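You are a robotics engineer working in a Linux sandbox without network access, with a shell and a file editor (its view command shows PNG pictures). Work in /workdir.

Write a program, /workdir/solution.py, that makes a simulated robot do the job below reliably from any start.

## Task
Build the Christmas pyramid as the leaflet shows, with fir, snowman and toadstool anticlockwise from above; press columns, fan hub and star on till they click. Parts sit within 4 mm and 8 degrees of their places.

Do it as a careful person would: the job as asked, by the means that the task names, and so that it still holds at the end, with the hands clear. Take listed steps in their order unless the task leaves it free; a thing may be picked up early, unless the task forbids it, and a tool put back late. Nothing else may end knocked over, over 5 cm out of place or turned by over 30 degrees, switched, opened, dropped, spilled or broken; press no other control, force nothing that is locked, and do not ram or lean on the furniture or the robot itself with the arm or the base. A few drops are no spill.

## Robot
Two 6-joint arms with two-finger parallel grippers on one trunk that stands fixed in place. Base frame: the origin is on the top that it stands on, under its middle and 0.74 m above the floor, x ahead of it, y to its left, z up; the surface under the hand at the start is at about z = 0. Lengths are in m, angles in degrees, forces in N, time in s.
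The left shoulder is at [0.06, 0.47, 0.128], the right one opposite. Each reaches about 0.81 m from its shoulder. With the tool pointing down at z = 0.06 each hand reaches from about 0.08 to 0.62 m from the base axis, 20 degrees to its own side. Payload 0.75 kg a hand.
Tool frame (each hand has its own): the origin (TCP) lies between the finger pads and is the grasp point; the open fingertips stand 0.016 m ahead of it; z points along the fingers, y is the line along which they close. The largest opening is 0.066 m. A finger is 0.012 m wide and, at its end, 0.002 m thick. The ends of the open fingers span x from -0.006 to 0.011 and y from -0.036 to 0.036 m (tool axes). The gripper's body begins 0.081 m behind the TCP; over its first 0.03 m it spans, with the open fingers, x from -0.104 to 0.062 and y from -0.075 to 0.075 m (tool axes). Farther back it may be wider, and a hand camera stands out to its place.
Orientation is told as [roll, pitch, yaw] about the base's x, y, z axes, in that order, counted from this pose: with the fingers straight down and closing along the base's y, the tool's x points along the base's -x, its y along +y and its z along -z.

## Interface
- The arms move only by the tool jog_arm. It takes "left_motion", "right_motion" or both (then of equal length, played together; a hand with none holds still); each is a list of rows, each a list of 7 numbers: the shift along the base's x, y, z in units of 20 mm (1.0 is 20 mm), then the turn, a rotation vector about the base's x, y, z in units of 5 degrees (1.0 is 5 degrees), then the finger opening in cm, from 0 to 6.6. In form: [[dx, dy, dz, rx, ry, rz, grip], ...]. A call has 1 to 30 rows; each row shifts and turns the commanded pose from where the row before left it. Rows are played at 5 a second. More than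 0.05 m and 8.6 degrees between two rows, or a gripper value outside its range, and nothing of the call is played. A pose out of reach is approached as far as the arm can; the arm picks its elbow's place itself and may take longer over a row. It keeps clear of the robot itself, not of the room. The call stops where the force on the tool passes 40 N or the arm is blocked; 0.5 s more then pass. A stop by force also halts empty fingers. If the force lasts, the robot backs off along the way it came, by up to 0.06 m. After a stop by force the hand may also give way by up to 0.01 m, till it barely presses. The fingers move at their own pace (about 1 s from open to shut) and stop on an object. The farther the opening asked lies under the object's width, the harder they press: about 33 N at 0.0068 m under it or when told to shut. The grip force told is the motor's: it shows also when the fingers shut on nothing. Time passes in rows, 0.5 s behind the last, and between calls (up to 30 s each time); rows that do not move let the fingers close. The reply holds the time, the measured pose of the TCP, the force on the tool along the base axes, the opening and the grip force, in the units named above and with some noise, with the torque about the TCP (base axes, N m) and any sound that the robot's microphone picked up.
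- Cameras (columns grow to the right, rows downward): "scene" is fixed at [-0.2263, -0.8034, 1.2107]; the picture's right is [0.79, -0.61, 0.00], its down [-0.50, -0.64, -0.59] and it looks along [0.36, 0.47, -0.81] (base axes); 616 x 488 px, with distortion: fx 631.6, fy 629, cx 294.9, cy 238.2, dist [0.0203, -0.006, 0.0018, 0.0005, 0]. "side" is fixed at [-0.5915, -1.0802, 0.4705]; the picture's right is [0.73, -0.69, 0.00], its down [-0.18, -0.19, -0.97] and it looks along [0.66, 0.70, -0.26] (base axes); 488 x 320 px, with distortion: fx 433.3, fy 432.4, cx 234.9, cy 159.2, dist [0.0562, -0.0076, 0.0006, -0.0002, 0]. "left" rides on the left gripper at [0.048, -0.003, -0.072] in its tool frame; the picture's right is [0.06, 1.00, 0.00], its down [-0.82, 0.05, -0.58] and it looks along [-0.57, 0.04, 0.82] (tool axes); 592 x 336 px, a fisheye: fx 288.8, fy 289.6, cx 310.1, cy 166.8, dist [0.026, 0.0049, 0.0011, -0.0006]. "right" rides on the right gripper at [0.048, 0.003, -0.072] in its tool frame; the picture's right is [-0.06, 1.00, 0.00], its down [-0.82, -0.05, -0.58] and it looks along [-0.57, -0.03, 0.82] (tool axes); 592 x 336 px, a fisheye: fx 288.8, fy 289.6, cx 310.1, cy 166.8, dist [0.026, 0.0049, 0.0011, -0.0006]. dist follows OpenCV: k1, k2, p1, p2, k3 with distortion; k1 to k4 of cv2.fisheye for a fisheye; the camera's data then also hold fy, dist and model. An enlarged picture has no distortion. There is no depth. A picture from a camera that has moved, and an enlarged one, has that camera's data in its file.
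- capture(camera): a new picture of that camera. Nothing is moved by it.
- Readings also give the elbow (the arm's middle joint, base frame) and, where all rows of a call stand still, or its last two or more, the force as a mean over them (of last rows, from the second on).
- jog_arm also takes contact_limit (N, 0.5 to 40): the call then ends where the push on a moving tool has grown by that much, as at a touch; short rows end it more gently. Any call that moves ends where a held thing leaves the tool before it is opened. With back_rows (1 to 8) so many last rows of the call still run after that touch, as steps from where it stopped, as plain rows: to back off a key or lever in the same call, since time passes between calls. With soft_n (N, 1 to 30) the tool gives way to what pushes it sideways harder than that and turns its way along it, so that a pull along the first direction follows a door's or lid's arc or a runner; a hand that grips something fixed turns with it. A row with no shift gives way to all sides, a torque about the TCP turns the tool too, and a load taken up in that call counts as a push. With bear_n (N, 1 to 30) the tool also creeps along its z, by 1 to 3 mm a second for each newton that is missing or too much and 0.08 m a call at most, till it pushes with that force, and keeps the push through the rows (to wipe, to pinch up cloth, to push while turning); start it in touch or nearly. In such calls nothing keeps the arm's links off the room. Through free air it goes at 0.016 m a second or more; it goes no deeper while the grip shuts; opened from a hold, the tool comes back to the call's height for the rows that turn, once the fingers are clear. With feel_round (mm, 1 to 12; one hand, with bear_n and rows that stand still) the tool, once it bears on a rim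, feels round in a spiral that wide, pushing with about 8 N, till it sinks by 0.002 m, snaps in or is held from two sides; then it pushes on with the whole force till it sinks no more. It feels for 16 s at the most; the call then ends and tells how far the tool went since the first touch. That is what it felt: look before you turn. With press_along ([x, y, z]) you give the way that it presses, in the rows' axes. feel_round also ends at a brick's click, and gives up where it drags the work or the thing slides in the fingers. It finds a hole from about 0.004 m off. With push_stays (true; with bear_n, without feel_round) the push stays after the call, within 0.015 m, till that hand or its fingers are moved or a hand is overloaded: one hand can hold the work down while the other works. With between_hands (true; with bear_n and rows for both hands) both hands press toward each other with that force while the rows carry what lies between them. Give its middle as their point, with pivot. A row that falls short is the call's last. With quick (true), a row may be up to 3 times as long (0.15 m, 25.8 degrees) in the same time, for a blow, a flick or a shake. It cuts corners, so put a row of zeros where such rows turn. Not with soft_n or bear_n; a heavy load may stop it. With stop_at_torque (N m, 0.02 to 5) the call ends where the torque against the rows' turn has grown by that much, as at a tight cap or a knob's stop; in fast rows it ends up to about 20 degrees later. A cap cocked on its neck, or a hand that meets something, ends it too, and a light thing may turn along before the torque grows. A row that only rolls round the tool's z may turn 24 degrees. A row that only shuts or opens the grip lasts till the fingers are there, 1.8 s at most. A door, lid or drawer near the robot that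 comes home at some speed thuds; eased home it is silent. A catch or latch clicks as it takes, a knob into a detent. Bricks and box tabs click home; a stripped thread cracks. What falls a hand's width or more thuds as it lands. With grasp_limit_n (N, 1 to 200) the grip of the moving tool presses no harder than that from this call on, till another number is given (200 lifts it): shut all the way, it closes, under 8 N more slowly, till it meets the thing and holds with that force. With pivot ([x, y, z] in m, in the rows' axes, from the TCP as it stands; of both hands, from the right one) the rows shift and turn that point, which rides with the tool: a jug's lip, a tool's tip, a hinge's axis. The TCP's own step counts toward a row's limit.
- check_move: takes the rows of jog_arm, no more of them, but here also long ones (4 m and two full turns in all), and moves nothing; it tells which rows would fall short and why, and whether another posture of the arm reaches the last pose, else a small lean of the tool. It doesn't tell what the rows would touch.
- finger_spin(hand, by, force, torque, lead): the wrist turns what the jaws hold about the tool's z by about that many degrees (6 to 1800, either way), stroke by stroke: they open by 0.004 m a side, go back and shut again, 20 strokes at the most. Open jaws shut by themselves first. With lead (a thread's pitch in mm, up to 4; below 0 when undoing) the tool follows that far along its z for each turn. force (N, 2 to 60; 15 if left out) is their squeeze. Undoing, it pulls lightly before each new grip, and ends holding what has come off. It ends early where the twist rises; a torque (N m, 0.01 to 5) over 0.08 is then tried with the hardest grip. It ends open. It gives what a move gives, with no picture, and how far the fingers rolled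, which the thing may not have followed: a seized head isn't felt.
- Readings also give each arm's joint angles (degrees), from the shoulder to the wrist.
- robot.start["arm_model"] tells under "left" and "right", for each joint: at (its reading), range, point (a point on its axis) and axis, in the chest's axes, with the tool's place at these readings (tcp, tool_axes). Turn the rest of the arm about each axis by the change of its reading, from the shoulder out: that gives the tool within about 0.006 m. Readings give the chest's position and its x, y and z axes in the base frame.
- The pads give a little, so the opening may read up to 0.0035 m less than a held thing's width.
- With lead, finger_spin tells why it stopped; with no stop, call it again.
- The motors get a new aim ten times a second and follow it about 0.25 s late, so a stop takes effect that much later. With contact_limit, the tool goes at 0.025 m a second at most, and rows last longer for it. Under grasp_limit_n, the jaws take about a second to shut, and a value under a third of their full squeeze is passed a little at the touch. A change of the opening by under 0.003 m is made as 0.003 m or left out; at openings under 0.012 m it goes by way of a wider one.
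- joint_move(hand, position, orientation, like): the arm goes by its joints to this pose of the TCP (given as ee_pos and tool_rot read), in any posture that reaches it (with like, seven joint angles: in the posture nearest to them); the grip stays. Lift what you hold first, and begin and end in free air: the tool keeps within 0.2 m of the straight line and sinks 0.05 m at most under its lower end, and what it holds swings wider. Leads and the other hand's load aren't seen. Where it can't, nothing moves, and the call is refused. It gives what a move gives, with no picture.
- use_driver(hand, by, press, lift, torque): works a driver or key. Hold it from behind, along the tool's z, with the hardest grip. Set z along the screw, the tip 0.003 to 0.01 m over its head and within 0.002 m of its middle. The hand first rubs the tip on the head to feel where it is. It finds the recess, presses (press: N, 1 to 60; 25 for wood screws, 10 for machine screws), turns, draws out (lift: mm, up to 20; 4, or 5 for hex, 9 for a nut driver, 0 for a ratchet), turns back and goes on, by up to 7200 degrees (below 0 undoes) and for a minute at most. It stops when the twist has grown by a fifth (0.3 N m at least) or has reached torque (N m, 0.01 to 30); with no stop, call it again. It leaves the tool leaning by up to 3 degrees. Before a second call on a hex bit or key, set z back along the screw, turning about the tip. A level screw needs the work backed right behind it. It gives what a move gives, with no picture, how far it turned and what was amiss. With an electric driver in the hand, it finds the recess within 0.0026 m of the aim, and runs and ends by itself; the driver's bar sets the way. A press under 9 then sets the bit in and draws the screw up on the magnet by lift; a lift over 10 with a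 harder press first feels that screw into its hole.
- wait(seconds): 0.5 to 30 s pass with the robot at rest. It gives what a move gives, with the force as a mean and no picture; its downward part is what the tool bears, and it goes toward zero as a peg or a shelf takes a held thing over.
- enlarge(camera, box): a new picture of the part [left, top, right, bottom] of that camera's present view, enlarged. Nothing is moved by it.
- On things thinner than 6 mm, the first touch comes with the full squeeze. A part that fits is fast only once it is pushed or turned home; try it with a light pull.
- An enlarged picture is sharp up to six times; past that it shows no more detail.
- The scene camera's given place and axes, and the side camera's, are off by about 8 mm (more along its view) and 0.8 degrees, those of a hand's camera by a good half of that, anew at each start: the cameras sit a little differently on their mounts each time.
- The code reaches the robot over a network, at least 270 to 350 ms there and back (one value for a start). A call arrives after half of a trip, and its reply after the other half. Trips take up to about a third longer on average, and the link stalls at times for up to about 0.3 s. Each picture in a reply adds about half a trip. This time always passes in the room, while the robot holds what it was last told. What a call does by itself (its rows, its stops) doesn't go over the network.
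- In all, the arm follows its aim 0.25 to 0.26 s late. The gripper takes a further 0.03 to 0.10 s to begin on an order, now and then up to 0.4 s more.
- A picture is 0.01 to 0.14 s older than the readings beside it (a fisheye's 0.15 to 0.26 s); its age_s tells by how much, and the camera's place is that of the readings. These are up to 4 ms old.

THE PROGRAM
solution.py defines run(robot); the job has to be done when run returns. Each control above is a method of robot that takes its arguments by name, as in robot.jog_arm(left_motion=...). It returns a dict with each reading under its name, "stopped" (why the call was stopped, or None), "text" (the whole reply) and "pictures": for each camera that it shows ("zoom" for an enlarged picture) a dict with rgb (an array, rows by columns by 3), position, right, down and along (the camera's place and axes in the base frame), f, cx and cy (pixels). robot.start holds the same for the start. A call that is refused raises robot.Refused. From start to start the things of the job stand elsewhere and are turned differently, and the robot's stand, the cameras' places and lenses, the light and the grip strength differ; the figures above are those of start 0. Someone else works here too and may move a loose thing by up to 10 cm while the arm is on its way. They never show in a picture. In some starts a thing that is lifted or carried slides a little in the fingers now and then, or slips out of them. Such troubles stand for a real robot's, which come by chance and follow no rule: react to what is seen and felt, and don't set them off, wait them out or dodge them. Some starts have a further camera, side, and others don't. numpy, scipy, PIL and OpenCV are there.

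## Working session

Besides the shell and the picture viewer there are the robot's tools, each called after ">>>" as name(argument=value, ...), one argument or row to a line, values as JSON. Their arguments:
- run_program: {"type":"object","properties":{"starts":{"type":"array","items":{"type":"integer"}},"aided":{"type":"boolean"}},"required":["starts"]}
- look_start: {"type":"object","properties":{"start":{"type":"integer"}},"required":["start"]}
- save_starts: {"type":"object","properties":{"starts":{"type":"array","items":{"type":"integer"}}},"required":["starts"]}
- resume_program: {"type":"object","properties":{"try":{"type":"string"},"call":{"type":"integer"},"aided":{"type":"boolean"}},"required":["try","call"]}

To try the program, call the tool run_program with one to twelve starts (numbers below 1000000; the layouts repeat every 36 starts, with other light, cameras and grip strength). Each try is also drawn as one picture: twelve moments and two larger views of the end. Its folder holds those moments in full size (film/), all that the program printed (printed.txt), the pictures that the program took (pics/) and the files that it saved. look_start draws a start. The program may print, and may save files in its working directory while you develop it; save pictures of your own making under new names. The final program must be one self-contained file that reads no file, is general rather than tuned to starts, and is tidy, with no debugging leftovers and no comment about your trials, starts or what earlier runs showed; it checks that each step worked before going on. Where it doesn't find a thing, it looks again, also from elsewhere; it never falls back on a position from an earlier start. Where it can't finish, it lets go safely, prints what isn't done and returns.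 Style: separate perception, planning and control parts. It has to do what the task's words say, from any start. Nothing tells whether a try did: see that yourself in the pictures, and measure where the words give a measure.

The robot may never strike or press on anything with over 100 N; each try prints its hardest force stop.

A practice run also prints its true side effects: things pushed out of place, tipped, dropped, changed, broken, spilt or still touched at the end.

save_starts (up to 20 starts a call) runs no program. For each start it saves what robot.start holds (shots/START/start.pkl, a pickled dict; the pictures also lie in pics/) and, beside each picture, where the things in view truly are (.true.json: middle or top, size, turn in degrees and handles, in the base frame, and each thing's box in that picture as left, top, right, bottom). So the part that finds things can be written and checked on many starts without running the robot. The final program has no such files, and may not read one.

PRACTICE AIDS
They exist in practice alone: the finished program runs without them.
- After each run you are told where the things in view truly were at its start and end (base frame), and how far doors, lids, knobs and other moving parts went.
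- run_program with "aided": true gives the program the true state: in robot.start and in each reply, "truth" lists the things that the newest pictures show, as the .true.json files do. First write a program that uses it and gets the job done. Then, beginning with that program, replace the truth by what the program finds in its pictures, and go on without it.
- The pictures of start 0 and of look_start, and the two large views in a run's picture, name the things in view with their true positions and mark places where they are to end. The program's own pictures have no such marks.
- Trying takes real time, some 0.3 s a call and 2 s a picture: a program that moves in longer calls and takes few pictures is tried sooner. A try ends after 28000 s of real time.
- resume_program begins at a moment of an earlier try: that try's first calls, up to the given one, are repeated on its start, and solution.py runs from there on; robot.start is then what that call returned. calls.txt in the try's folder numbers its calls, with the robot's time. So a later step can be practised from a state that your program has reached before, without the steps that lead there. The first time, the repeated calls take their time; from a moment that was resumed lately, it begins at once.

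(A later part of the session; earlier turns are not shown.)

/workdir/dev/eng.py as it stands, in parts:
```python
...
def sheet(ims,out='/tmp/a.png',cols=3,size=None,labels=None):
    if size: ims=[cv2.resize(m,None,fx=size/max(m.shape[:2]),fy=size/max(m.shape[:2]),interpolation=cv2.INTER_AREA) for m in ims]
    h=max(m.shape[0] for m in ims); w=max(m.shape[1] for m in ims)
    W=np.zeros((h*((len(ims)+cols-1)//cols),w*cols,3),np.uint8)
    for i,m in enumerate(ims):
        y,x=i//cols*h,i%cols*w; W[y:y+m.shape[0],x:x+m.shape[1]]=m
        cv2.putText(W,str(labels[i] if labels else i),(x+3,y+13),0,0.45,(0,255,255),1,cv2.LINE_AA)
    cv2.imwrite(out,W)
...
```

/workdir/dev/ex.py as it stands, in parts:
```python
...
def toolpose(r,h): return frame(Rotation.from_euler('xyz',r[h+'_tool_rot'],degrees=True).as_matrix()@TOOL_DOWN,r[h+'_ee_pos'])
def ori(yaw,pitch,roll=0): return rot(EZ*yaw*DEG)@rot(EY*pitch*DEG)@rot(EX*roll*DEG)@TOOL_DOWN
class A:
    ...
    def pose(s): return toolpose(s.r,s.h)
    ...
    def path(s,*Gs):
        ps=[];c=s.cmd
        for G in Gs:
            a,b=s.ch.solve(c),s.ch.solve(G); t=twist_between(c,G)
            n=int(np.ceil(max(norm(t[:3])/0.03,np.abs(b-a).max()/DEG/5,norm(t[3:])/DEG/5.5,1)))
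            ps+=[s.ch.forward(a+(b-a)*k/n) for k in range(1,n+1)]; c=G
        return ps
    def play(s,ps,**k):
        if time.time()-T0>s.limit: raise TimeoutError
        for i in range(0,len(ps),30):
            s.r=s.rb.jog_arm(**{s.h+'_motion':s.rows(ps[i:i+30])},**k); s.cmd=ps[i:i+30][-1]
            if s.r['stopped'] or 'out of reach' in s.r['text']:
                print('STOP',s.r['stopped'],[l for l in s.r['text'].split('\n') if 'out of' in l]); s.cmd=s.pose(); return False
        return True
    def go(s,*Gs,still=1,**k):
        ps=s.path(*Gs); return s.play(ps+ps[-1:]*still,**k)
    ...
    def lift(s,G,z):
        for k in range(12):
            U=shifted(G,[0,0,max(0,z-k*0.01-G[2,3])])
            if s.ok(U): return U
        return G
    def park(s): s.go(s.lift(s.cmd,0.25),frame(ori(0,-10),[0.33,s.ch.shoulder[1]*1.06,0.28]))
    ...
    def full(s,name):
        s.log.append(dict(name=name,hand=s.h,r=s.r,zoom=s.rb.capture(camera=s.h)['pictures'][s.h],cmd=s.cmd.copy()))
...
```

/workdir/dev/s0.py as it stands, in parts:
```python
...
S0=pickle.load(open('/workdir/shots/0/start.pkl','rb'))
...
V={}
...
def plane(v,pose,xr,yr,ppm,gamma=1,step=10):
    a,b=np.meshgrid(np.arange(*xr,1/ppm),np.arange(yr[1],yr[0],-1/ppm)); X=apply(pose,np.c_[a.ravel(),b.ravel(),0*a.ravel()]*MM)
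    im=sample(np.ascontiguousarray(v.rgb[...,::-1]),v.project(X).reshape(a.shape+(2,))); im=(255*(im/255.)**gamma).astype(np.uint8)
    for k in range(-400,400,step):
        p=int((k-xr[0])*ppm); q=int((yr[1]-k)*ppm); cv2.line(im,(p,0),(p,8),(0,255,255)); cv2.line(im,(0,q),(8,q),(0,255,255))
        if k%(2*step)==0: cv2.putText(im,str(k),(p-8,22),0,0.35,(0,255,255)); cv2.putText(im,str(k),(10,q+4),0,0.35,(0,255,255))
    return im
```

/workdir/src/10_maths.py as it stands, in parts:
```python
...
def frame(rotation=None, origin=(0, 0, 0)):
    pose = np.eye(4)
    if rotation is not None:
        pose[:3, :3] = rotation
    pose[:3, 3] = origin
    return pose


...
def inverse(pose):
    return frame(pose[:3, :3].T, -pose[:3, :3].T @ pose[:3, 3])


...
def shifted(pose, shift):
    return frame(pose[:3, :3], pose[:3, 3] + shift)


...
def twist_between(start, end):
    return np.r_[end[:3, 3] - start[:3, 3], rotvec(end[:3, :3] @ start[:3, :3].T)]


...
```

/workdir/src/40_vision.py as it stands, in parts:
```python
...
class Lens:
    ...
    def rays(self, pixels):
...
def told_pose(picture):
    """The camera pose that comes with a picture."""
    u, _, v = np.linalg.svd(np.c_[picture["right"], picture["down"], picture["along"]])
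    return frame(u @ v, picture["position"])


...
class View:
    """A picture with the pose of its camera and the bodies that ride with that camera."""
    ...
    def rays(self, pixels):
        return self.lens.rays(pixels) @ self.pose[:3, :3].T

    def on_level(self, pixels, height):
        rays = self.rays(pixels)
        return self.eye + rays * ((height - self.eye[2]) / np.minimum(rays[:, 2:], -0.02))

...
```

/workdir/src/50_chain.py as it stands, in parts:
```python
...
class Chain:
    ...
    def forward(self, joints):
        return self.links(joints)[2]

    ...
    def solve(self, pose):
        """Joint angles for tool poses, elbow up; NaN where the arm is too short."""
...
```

View /tmp/b.png

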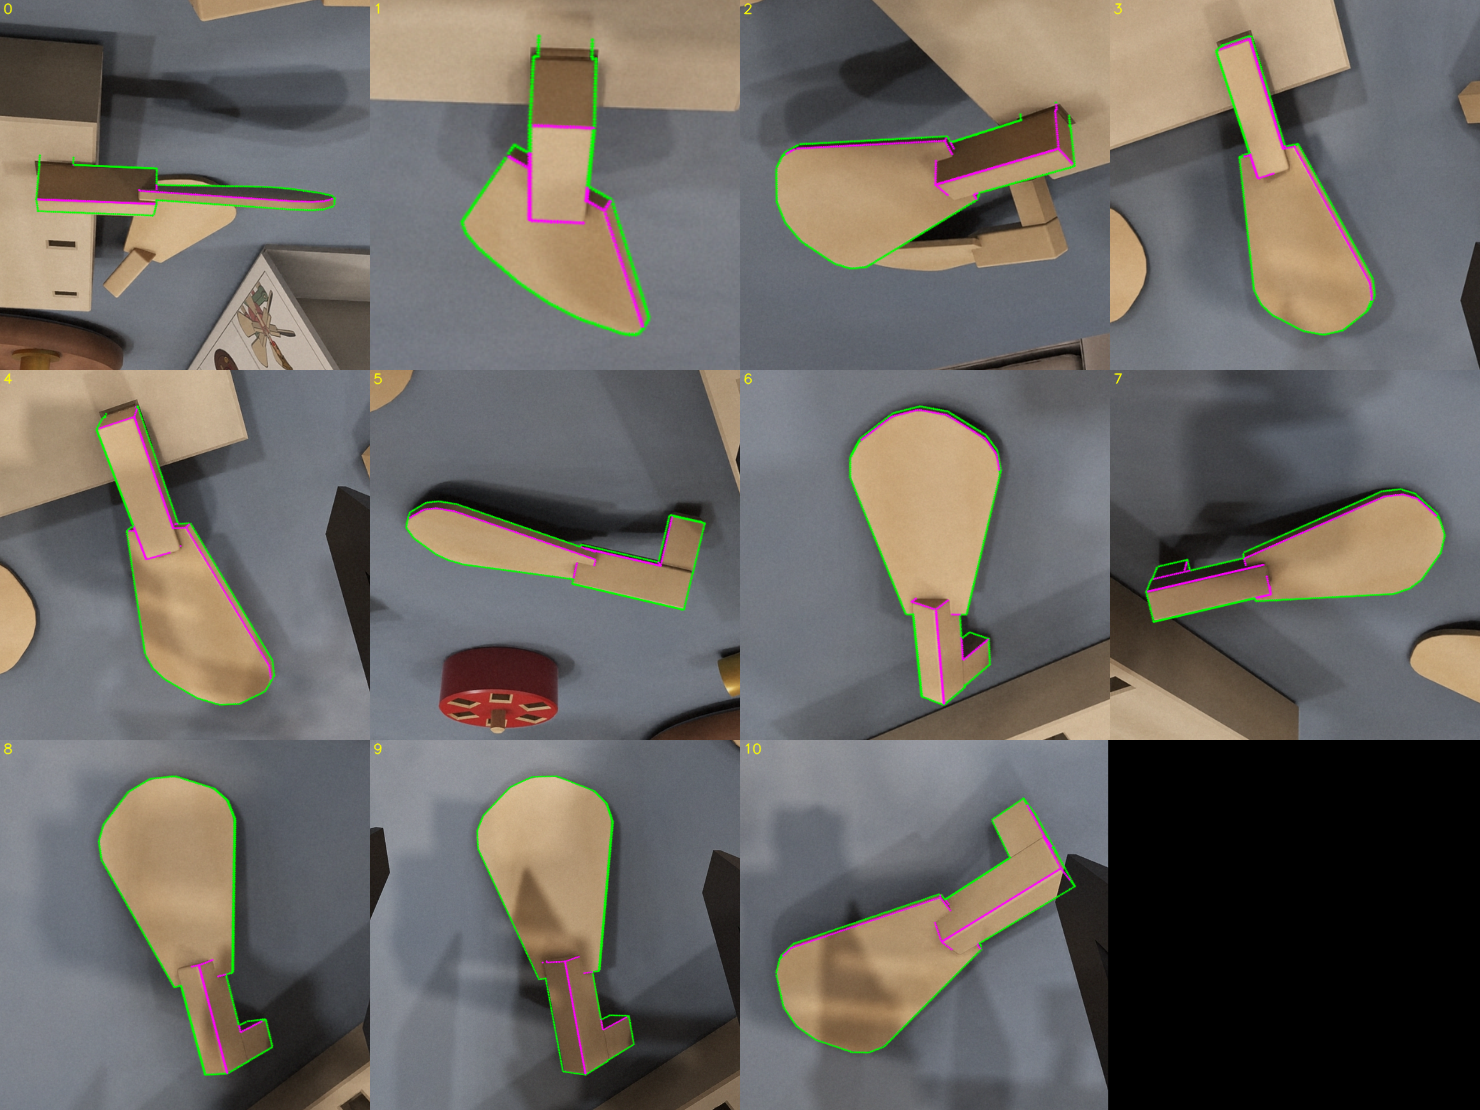

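```bash
cd /workdir/dev; python - <<'E'
from s0 import *
sheet([cv2.resize(V[i].rgb[...,::-1],None,fx=1.5,fy=1.5,interpolation=cv2.INTER_CUBIC) for i in (17,18)],'/tmp/a.png',cols=2)
ims=[]
for i in range(20):
    s=pickle.load(open(f'/workdir/shots/{i}/start.pkl','rb')); p=s['pictures']['scene']; v=View(p,told_pose(p))
    ims.append(plane(v,frame(np.c_[-EY,EX,EZ]),(-750,750),(-150,850),0.3,1,100))
sheet(ims,'/tmp/b.png',cols=4)
E
```

```text
(no output)
```

View /tmp/a.png

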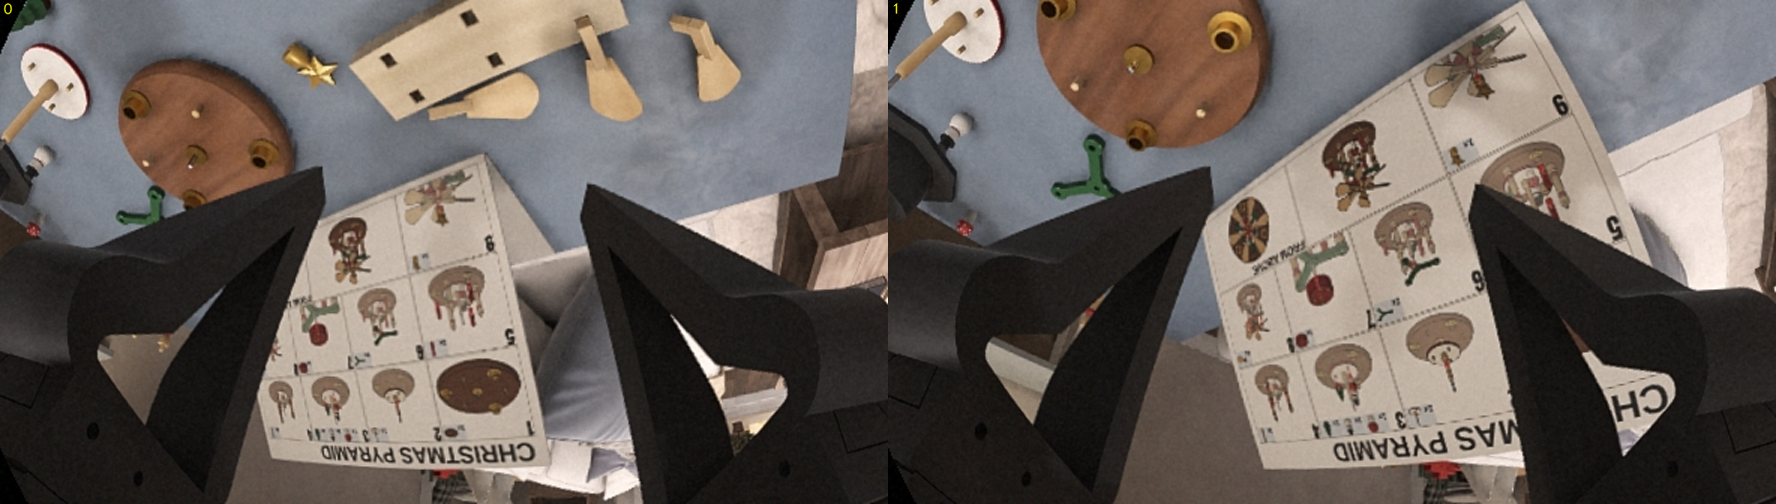

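View /tmp/b.png

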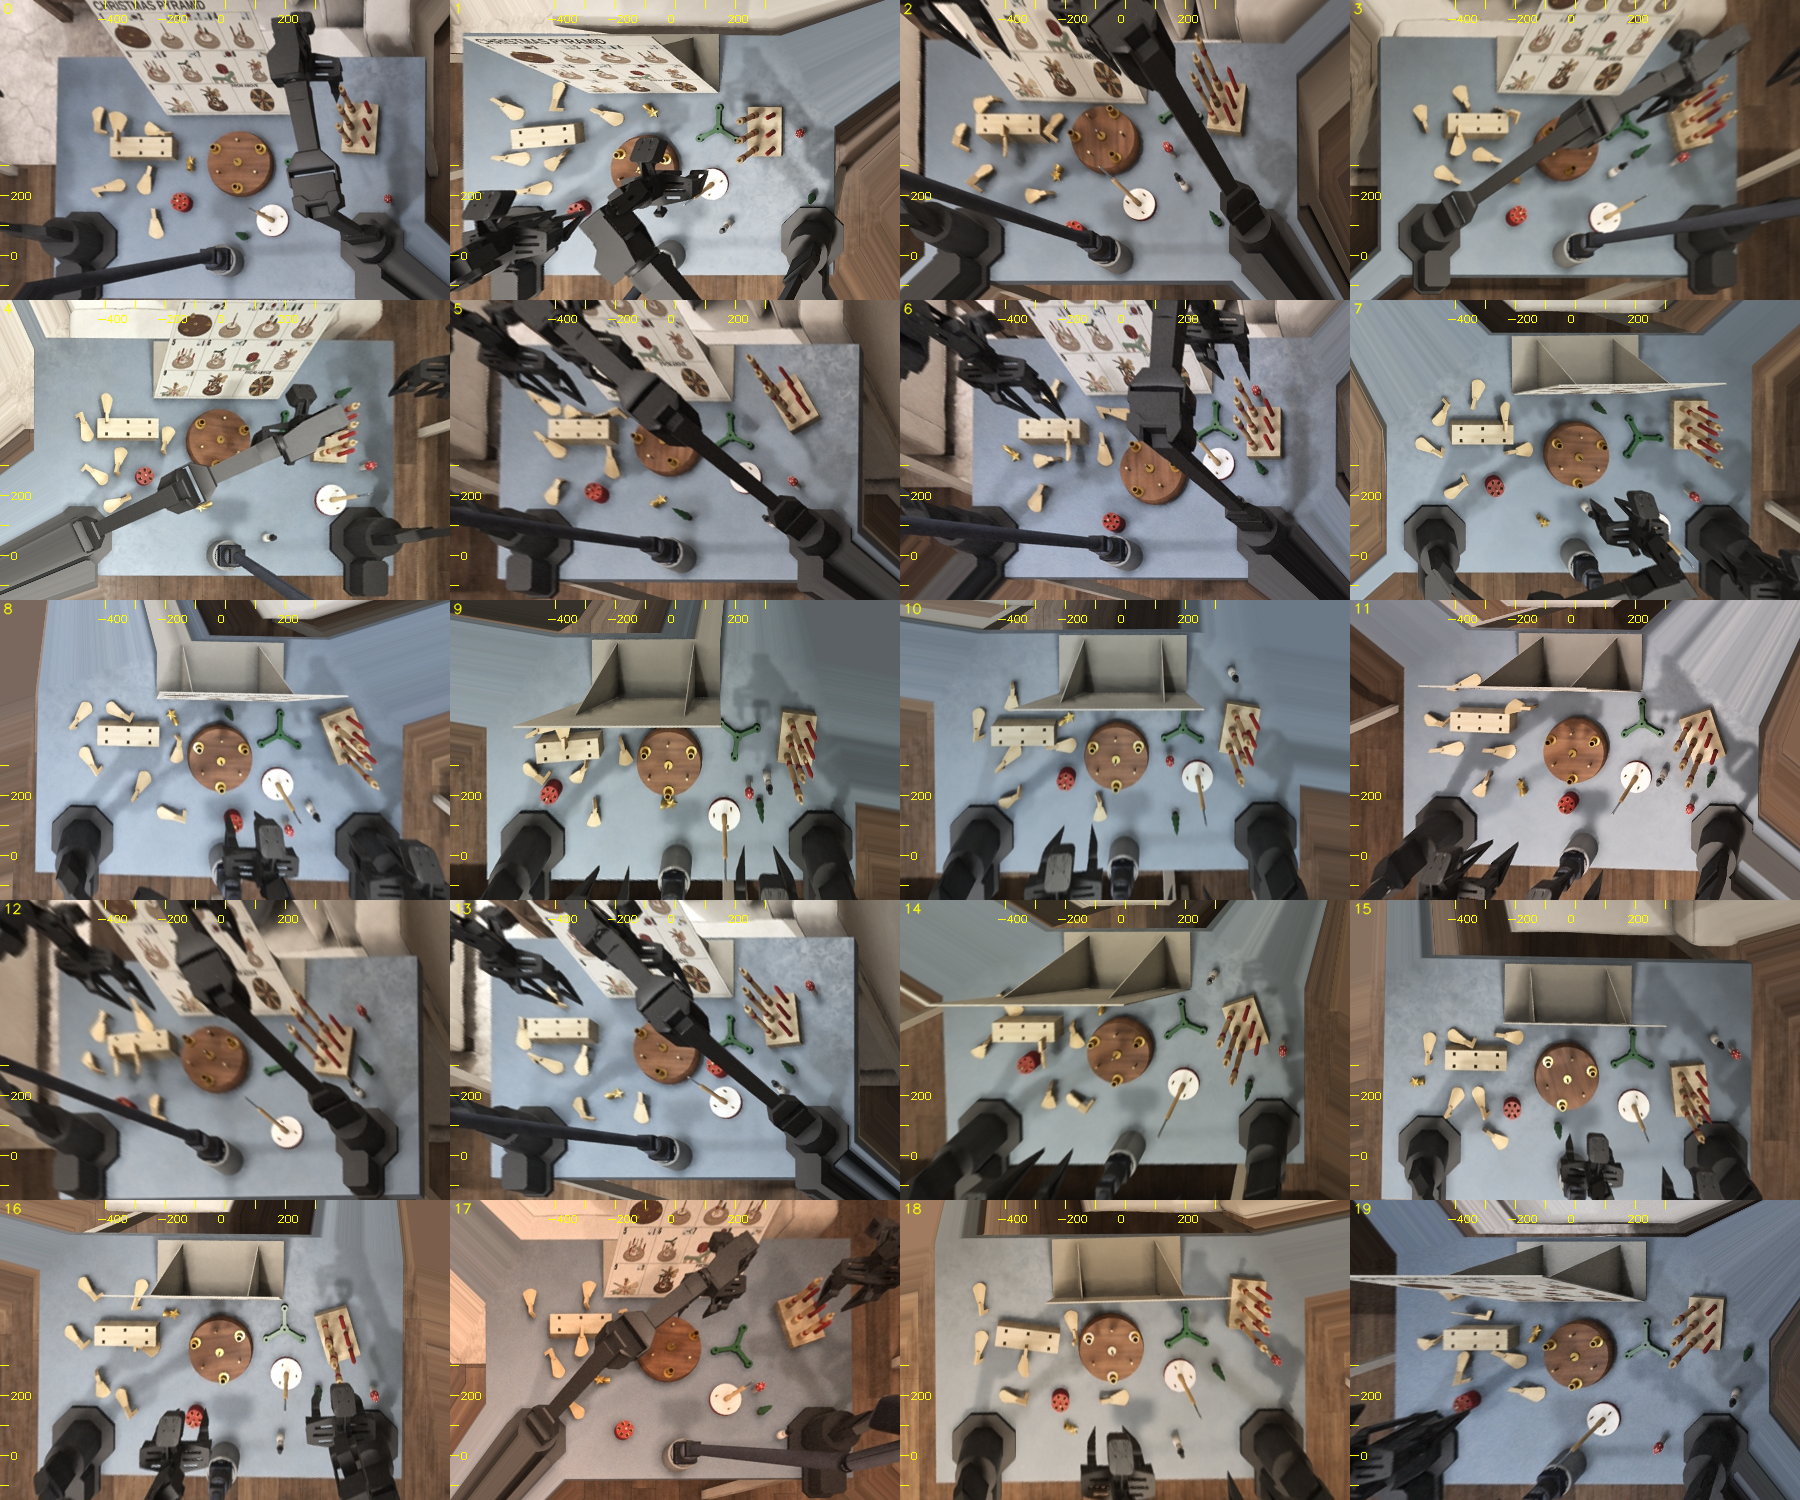

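```bash
cd /workdir/dev; python - <<'E'
from s0 import *
def tri(*obs):
    A=np.zeros((3,3));b=np.zeros(3)
    for v,p in obs:
        d=v.rays([np.array(p)/1.5])[0]; M=np.eye(3)-np.outer(d,d); A+=M; b+=M@v.eye
    return np.linalg.solve(A,b)
print(tri((V[17],(272,459)),(V[18],(374,468))),V[17].on_level([[486/1.5,152/1.5]],0),V[18].on_level([[637/1.5,2/1.5],[315/1.5,218/1.5]],0))
for v,p,y in((V[17],(551,465),.21),(V[17],(272,459),-.21),(V[18],(374,468),-.21)):
    d=v.rays([np.array(p)/1.5])[0]; print(v.eye,v.eye+d*(y-v.eye[1])/d[1])
print(S0['arm_model']['right'])
for i in range(20):
    s=pickle.load(open(f'/workdir/shots/{i}/start.pkl','rb')); print(i,s['left_ee_pos'],s['left_tool_rot'],s['right_ee_pos'],s['right_tool_rot'],s['chest position'], s['left_finger_gap'])
E
```

```text
[ 0.658 -0.243  0.264] [[0.489 0.206 0.   ]] [[ 0.489  0.205  0.   ]
 [ 0.488 -0.213  0.   ]]
[0.239 0.346 0.314] [0.628 0.21  0.266]
[0.239 0.346 0.314] [ 0.637 -0.21   0.268]
[0.327 0.203 0.312] [ 0.631 -0.21   0.267]
{'at': [10.76, -5.9, 0.0, 89.07, -0.14, 97.99, 11.09], 'range': [[-175.0, 175.0], [-104.0, 70.0], [0.0, 0.0], [2.0, 178.0], [-175.0, 175.0], [-105.0, 126.0], [-175.0, 175.0]], 'point': [[0.06, -0.47, -0.048], [0.06, -0.47, 0.0], [0.06, -0.47, 0.0], [0.0879, -0.4647, 0.3046], [0.283, -0.4276, 0.3284], [0.3805, -0.4091, 0.3402], [0.3785, -0.4097, 0.2355]], 'axis': [[0.0, 0.0, 1.0], [-0.1867, 0.9824, 0.0], [0.0, 0.0, 0.0], [-0.1867, 0.9824, 0.0], [0.9754, 0.1854, 0.1189], [-0.1864, 0.9825, -0.0023], [-0.0194, -0.0061, -0.9998]], 'slides': [False, False, False, False, False, False, False], 'tcp': [0.3767, -0.4103, 0.1405], 'tool_axes': [[-0.9998, 0.0068, 0.0186], [0.0067, 1.0, -0.0062], [-0.0186, -0.0061, -0.9998]]}
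0 [0.396, 0.4696, 0.2623] [0.1, 1.1, -0.3] [0.3766, -0.4104, 0.2685] [-0.4, 1.1, -0.4] [0.0, 0.0001, 0.1279] 0.066
1 [0.2841, 0.0466, 0.2646] [1.1, 0.7, -0.5] [0.3605, -0.21, 0.218] [-0.8, 0.9, 0.3] [-0.0002, -0.0001, 0.1281] 0.0659
2 [0.3457, 0.0724, 0.2477] [1.0, 0.8, -0.4] [0.3477, -0.2305, 0.219] [-0.6, 0.8, 0.2] [0.0001, -0.0002, 0.1281] 0.066
3 [0.287, 0.0144, 0.2148] [1.3, 0.6, -0.5] [0.3072, -0.2846, 0.3106] [-0.7, 0.8, -0.2] [-0.0002, -0.0001, 0.128] 0.066
4 [0.2874, -0.0058, 0.215] [1.2, 0.6, -0.5] [0.4439, -0.386, 0.2171] [-0.2, 1.2, 0.1] [0.0, 0.0, 0.128] 0.0659
5 [0.3402, 0.0899, 0.2167] [1.0, 0.8, -0.4] [0.3114, -0.1672, 0.2719] [-0.8, 0.7, 0.3] [0.0, -0.0001, 0.1279] 0.0659
6 [0.2877, 0.0081, 0.2157] [1.2, 0.6, -0.4] [0.3947, -0.4717, 0.2099] [0.1, 1.1, 0.0] [-0.0001, 0.0001, 0.128] 0.066
7 [0.3482, 0.055, 0.215] [1.1, 0.8, -0.5] [0.2881, -0.2047, 0.2938] [-0.7, 0.7, 0.3] [-0.0, -0.0001, 0.1281] 0.066
8 [0.3511, 0.0279, 0.2142] [1.1, 0.8, -0.5] [0.3316, -0.2543, 0.2436] [-0.6, 0.9, 0.3] [-0.0001, 0.0001, 0.128] 0.066
9 [0.3411, 0.0917, 0.2372] [1.0, 0.8, -0.4] [0.35, -0.2273, 0.2173] [-0.7, 0.8, 0.3] [0.0001, 0.0001, 0.1278] 0.066
10 [0.3413, 0.0873, 0.2162] [1.1, 0.8, -0.3] [0.3094, -0.1714, 0.2893] [-0.9, 0.7, 0.3] [-0.0, 0.0001, 0.1279] 0.066
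11 [0.2869, 0.0337, 0.2577] [1.2, 0.6, -0.3] [0.2764, -0.2207, 0.3095] [-0.8, 0.7, 0.3] [0.0001, 0.0, 0.128] 0.066
12 [0.2871, 0.0208, 0.2163] [1.1, 0.6, -0.5] [0.3566, -0.3283, 0.282] [-0.5, 0.9, 0.0] [-0.0001, -0.0001, 0.128] 0.066
13 [0.3378, 0.1001, 0.2153] [1.1, 0.9, -0.4] [0.3587, -0.2127, 0.2171] [-0.7, 1.0, 0.3] [0.0, -0.0, 0.128] 0.066
14 [0.2869, 0.01, 0.2146] [1.2, 0.6, -0.6] [0.3499, -0.3756, 0.3178] [-0.4, 1.0, 0.0] [-0.0001, -0.0001, 0.1279] 0.0659
15 [0.2872, 0.0098, 0.2153] [1.3, 0.6, -0.6] [0.2862, -0.209, 0.297] [-0.9, 0.7, 0.2] [-0.0002, 0.0001, 0.1279] 0.066
16 [0.3503, 0.0359, 0.2145] [1.2, 0.8, -0.5] [0.4144, -0.3256, 0.2177] [-0.5, 1.0, 0.1] [-0.0, -0.0, 0.128] 0.0659
17 [0.3461, 0.0669, 0.216] [1.2, 0.8, -0.3] [0.3261, -0.2616, 0.2684] [-0.7, 0.9, 0.1] [0.0001, 0.0002, 0.1278] 0.066
18 [0.3395, 0.0954, 0.2168] [1.0, 0.7, -0.3] [0.3053, -0.1783, 0.2895] [-0.7, 0.6, 0.4] [0.0001, 0.0002, 0.1279] 0.066
19 [0.3506, 0.0358, 0.2147] [1.1, 0.7, -0.3] [0.2741, -0.2238, 0.3066] [-0.7, 0.7, 0.2] [0.0001, 0.0001, 0.1282] 0.0659
```

```bash
cd /workdir
cat > solution.py <<'E'
import sys; sys.path.insert(0,'/workdir/dev')
from ex import *
def run(robot):
    log=[]
    try: main(robot,log)
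    finally: pickle.dump(log,open('log.pkl','wb'))
def main(robot,log):
    R=A(robot,'right',log,500); L=A(robot,'left',log,500)
    L.park()
    G=frame(ori(50,0),[0.32,-0.05,0.14])
    R.go(R.lift(R.cmd,.25),shifted(G,[0,0,.06]))
    t=time.time(); R.r=robot.joint_move(hand='right',position=[0.32,-0.05,0.14],orientation=[0,0,50]); R.cmd=G; print(time.time()-t,R.r['text'])
    print(list(robot.enlarge(camera='right',box=[100,0,400,300]).keys()))
    q0=R.ch.solve(G)
    def step(qs,name,**k):
        R.play([R.ch.forward(q) for q in qs]); log.append(dict(name=name,c=qs[-1].copy(),q=R.ch.solve(R.pose()),ja=R.r['right_joint angles'],f=R.r['right_ft_force'],t=R.r['time_s'],**k))
    for j,amp,st in [(0,.9,.1),(1,1.6,.15),(2,1.6,.15),(3,.8,.1),(4,.9,.1)]:
        for a in np.r_[np.arange(0,amp,st),np.arange(amp,-amp,-st),np.arange(-amp,0.01,st)]:
            q=q0.copy(); q[j]+=a*DEG; step([q],'ramp',j=j)
    rng=np.random.default_rng(1)
    for mode in range(4):
        for k in range(10):
            step([q0+rng.choice([-1,1],6)*2*DEG]*2,'kick')
            amp=np.array([.8,1.5,1.5,.8,.8,.8])*DEG*(1,1.6,1,1.5)[mode]; n=(12,12,24,8)[mode]; rep=(1,1,1,2)[mode]
            qs=[q0+amp*(-1)**i*(1-i/n) for i in range(n) for _ in range(rep)]
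            step(qs+[q0],'dither',mode=mode)
    for k in range(16):
        up=R.ch.solve(shifted(G,[0,0,.03])); step([up+rng.normal(0,1,6)*DEG]*2,'up')
        n=(2,10)[k%2]; step([R.ch.solve(shifted(G,[0,0,.03*(1-i/n)])) for i in range(n+1)],'down',n=n)
E
```

```text
(no output)
```

>>> run_program(
  starts=[0,3],
)

```text
start 0: the program crashed; ended at 231 s after 209 calls; force stops 0; side effects: none; picture: runs/010_start0/film.png
truly, at the start (base frame, m): round pyramid base middle [0.318, -0.042, 0.023], turned -90.0 degrees; spindle turntable middle [0.136, -0.144, 0.068], turned -100.0 degrees; little fir middle [0.082, -0.054, 0.028], turned 179.0 degrees; little snowman middle [0.164, -0.294, 0.026], turned -10.0 degrees; little toadstool middle [0.2, -0.526, 0.021], turned 90.0 degrees; thin taper middle [0.377, -0.455, 0.04], turned -94.0 degrees; thin taper middle [0.432, -0.459, 0.04], turned -94.0 degrees; thin taper middle [0.487, -0.462, 0.04], turned -94.0 degrees; three-armed yoke middle [0.374, -0.258, 0.006], turned -94.0 degrees; fan vane middle [0.237, 0.387, 0.008], turned -71.0 degrees; fan vane middle [0.427, 0.34, 0.03], turned 0.0 degrees; fan vane middle [0.123, 0.239, 0.008], turned 178.0 degrees; fan vane middle [0.429, 0.236, 0.008], turned 69.0 degrees; fan vane middle [0.267, 0.268, 0.008], turned 153.0 degrees; fan vane middle [0.464, 0.425, 0.008], turned 10.0 degrees; turned column middle [0.38, -0.399, 0.078], turned -94.0 degrees
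truly, at the end (base frame, m): round pyramid base middle [0.318, -0.042, 0.023], turned -90.0 degrees; spindle turntable middle [0.136, -0.144, 0.068], turned -100.0 degrees; little fir middle [0.082, -0.054, 0.028], turned 179.0 degrees; little snowman middle [0.164, -0.294, 0.026], turned -10.0 degrees; little toadstool middle [0.2, -0.526, 0.021], turned 90.0 degrees; thin taper middle [0.377, -0.455, 0.04], turned -94.0 degrees; thin taper middle [0.432, -0.459, 0.04], turned -94.0 degrees; thin taper middle [0.487, -0.462, 0.04], turned -94.0 degrees; three-armed yoke middle [0.374, -0.258, 0.006], turned -94.0 degrees; fan vane middle [0.237, 0.387, 0.008], turned -71.0 degrees; fan vane middle [0.427, 0.34, 0.03], turned 0.0 degrees; fan vane middle [0.123, 0.239, 0.008], turned 178.0 degrees; fan vane middle [0.429, 0.236, 0.008], turned 69.0 degrees; fan vane middle [0.267, 0.268, 0.008], turned 153.0 degrees; fan vane middle [0.464, 0.425, 0.008], turned 10.0 degrees; turned column middle [0.38, -0.399, 0.078], turned -94.0 degrees
2.134089708328247 time_s: 7.0
left_ee_pos: [0.3301, 0.4966, 0.2801]
left_tool_rot: [0.0, -10.0, 0.1]
left_ft_force: [3.2, -0.6, 2.2]
left_moment: [0.0, 0.01, 0.07]
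left_finger_gap: 0.066
left_finger_force: 0.0
left_joint angles: [-6.4, -22.4, 0.0, 103.0, 1.1, 89.4, -6.3]
left_elbow: [0.001, 0.4631, 0.4279]
right_ee_pos: [0.3194, -0.0504, 0.1364]
right_tool_rot: [0.0, 0.6, 49.9]
right_ft_force: [0.4, 1.5, 3.5]
right_moment: [-0.06, 0.07, -0.01]
right_finger_gap: 0.066
right_finger_force: 0.1
right_joint angles: [58.2, 28.8, 0.0, 66.2, 0.1, 85.7, 8.3]
right_elbow: [0.164, -0.303, 0.3621]
chest position: [0.0, 0.0001, 0.1279]
chest axes: [[1.0, 0.0, 0.0], [0.0, 1.0, 0.0], [0.0, 0.0, 1.0]]
['stopped', 'text', '1.47 times; it has an f, cx and cy of its own', 'pictures']
Traceback (most recent call last):
  File "solution.py", line 5, in run
    try: main(robot,log)
         ~~~~^^^^^^^^^^^
  File "solution.py", line 26, in main
    step(qs+[q0],'dither',mode=mode)
    ~~~~^^^^^^^^^^^^^^^^^^^^^^^^^^^^
  File "solution.py", line 16, in step
    R.play([R.ch.forward(q) for q in qs]); log.append(dict(name=name,c=qs[-1].copy(),q=R.ch.solve(R.pose()),ja=R.r['right_joint angles'],f=R.r['right_ft_force'],t=R.r['time_s'],**k))
    ~~~~~~^^^^^^^^^^^^^^^^^^^^^^^^^^^^^^^
  File "/workdir/dev/ex.py", line 27, in play
    s.r=s.rb.jog_arm(**{s.h+'_motion':s.rows(ps[i:i+30])},**k); s.cmd=ps[i:i+30][-1]
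        ~~~~~~~~~~~~^^^^^^^^^^^^^^^^^^^^^^^^^^^^^^^^^^^^^^^^^^
Refused: row 1 steps farther than a row can; nothing moved

start 3: the program crashed; ended at 234 s after 209 calls; force stops 0; side effects: none; picture: runs/010_start3/film.png
truly, at the start (base frame, m): round pyramid base middle [0.346, 0.015, 0.023], turned -89.0 degrees; spindle turntable middle [0.118, -0.126, 0.068], turned -20.0 degrees; little fir middle [0.33, -0.229, 0.028], turned -27.0 degrees; little snowman middle [0.267, -0.147, 0.026], turned -151.0 degrees; little toadstool middle [0.307, -0.365, 0.021], turned 85.0 degrees; thin taper middle [0.383, -0.448, 0.04], turned -75.0 degrees; thin taper middle [0.436, -0.434, 0.04], turned -75.0 degrees; thin taper middle [0.49, -0.42, 0.04], turned -75.0 degrees; three-armed yoke middle [0.448, -0.198, 0.006], turned -86.0 degrees; fan vane middle [0.353, 0.39, 0.03], turned 180.0 degrees; fan vane middle [0.515, 0.356, 0.008], turned 17.0 degrees; fan vane middle [0.449, 0.492, 0.008], turned 11.0 degrees; fan vane middle [0.319, 0.277, 0.008], turned 63.0 degrees; fan vane middle [0.452, 0.224, 0.025], turned 29.0 degrees; fan vane middle [0.254, 0.408, 0.008], turned 52.0 degrees; turned column middle [0.369, -0.394, 0.078], turned -75.0 degrees
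truly, at the end (base frame, m): round pyramid base middle [0.346, 0.015, 0.023], turned -89.0 degrees; spindle turntable middle [0.118, -0.126, 0.068], turned -20.0 degrees; little fir middle [0.33, -0.229, 0.028], turned -27.0 degrees; little snowman middle [0.267, -0.147, 0.026], turned -151.0 degrees; little toadstool middle [0.307, -0.365, 0.021], turned 85.0 degrees; thin taper middle [0.383, -0.448, 0.04], turned -75.0 degrees; thin taper middle [0.436, -0.434, 0.04], turned -75.0 degrees; thin taper middle [0.49, -0.42, 0.04], turned -75.0 degrees; three-armed yoke middle [0.448, -0.198, 0.006], turned -86.0 degrees; fan vane middle [0.353, 0.39, 0.03], turned 180.0 degrees; fan vane middle [0.515, 0.356, 0.008], turned 17.0 degrees; fan vane middle [0.449, 0.492, 0.008], turned 11.0 degrees; fan vane middle [0.319, 0.277, 0.008], turned 63.0 degrees; fan vane middle [0.452, 0.224, 0.025], turned 29.0 degrees; fan vane middle [0.254, 0.408, 0.008], turned 52.0 degrees; turned column middle [0.369, -0.394, 0.078], turned -75.0 degrees
1.9407424926757812 time_s: 9.4
left_ee_pos: [0.3309, 0.4978, 0.2867]
left_tool_rot: [-1.4, -9.3, 0.1]
left_ft_force: [3.1, -1.0, 3.6]
left_moment: [-0.01, 0.08, 0.07]
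left_finger_gap: 0.066
left_finger_force: 0.2
left_joint angles: [-7.8, -21.4, 0.0, 100.9, 2.7, 91.5, -7.6]
left_elbow: [0.0069, 0.4631, 0.429]
right_ee_pos: [0.321, -0.0512, 0.136]
right_tool_rot: [0.2, 0.7, 49.7]
right_ft_force: [1.2, 1.2, 2.6]
right_moment: [0.0, 0.07, -0.11]
right_finger_gap: 0.066
right_finger_force: 0.1
right_joint angles: [57.9, 28.9, 0.0, 66.2, 0.4, 85.7, 8.1]
right_elbow: [0.1651, -0.3031, 0.362]
chest position: [-0.0002, -0.0001, 0.128]
chest axes: [[1.0, 0.0, 0.0], [0.0, 1.0, 0.0], [0.0, 0.0, 1.0]]
['stopped', 'text', '1.47 times; it has an f, cx and cy of its own', 'pictures']
Traceback (most recent call last):
  File "solution.py", line 5, in run
    try: main(robot,log)
         ~~~~^^^^^^^^^^^
  File "solution.py", line 26, in main
    step(qs+[q0],'dither',mode=mode)
    ~~~~^^^^^^^^^^^^^^^^^^^^^^^^^^^^
  File "solution.py", line 16, in step
    R.play([R.ch.forward(q) for q in qs]); log.append(dict(name=name,c=qs[-1].copy(),q=R.ch.solve(R.pose()),ja=R.r['right_joint angles'],f=R.r['right_ft_force'],t=R.r['time_s'],**k))
    ~~~~~~^^^^^^^^^^^^^^^^^^^^^^^^^^^^^^^
  File "/workdir/dev/ex.py", line 27, in play
    s.r=s.rb.jog_arm(**{s.h+'_motion':s.rows(ps[i:i+30])},**k); s.cmd=ps[i:i+30][-1]
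        ~~~~~~~~~~~~^^^^^^^^^^^^^^^^^^^^^^^^^^^^^^^^^^^^^^^^^^
Refused: row 1 steps farther than a row can; nothing moved
```

```bash
cd /workdir/dev; stat -c '%y %n' ../runs/010*/solution.py ../runs/010*/log.pkl; python - <<'E'
from ex import *
W=np.full((900,1800,3),255,np.uint8)
for r,st in enumerate((0,3)):
    L=pickle.load(open(f'/workdir/runs/010_start{st}/log.pkl','rb')); q0=L[0]['c']
    for j in range(5):
        E=[e for e in L if e['name']=='ramp' and e['j']==j]; P=np.array([[(e['c'][j]-q0[j])/DEG,(e['q'][j]-q0[j])/DEG] for e in E])
        o=np.array([180+360*j,225+450*r]); U=(P*[100,-100]+o).astype(np.int32); cv2.line(W,tuple(o+[-170,170]),tuple(o+[170,-170]),(200,200,200)); cv2.polylines(W,[U],False,(0,0,0))
        for u in U: cv2.circle(W,tuple(u),2,(0,0,255),-1)
    print(np.array([(e['q']-q0)/DEG for e in L if e['name']=='dither']).round(2))
cv2.imwrite('/tmp/a.png',W)
L=pickle.load(open('/workdir/runs/008_start0/log.pkl','rb'))
for h in ('left','right'):
    M=[inverse(toolpose(e['r'],h))@told_pose(e['zoom']) for e in L if e['hand']==h]; T=np.array([twist_between(M[0],m) for m in M])*[1e3,1e3,1e3,57,57,57]; print(M[0][:3,3],T.mean(0),T.std(0))
    s=pickle.load(open('/workdir/shots/0/start.pkl','rb')); print(twist_between(M[0],inverse(toolpose(s,h))@told_pose(s['pictures'][h]))*[1e3,1e3,1e3,57,57,57])
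print({k:v for k,v in L[0]['zoom'].items() if k!='rgb'})
E
```

```text
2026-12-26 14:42:00.448257807 +0000 ../runs/010_start0/solution.py
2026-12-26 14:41:56.835948633 +0000 ../runs/010_start3/solution.py
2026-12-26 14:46:18.803173926 +0000 ../runs/010_start0/log.pkl
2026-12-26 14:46:18.194142291 +0000 ../runs/010_start3/log.pkl
[[ 0.04  1.52  0.6  -0.17  0.14  0.14]
 [-0.06  1.23  0.61 -0.05 -0.12  0.04]
 [-0.26  1.39  0.7  -0.19  0.07  0.05]
 [-0.12  0.96  0.62 -0.07  0.05  0.09]]
[[ 0.02  1.2   0.67 -0.17 -0.23  0.03]
 [-0.11  1.12  0.55 -0.17 -0.03 -0.2 ]
 [-0.08  1.62  0.27 -0.14 -0.04 -0.07]
 [-0.07  0.98  0.4  -0.18  0.16 -0.06]]
[ 0.048 -0.003 -0.072] [-0.099 -0.023 -0.032 -0.047 -0.042 -0.015] [0.25  0.307 0.133 0.048 0.042 0.031]
[ 0.064  0.26  -0.075 -0.163 -0.038 -0.059]
[ 0.048  0.003 -0.072] [-0.095 -0.173  0.348 -0.026  0.057 -0.057] [0.225 0.274 0.18  0.037 0.042 0.031]
[-0.432 -0.957  0.425 -0.038  0.097 -0.033]
{'position': array([ 0.091, -0.405,  0.114]), 'right': array([-0.832,  0.553,  0.036]), 'down': array([0.256, 0.326, 0.91 ]), 'along': array([ 0.492,  0.767, -0.413]), 'f': 953.3, 'cx': 303.9, 'cy': 464.5, 'age_s': 0.222}
```

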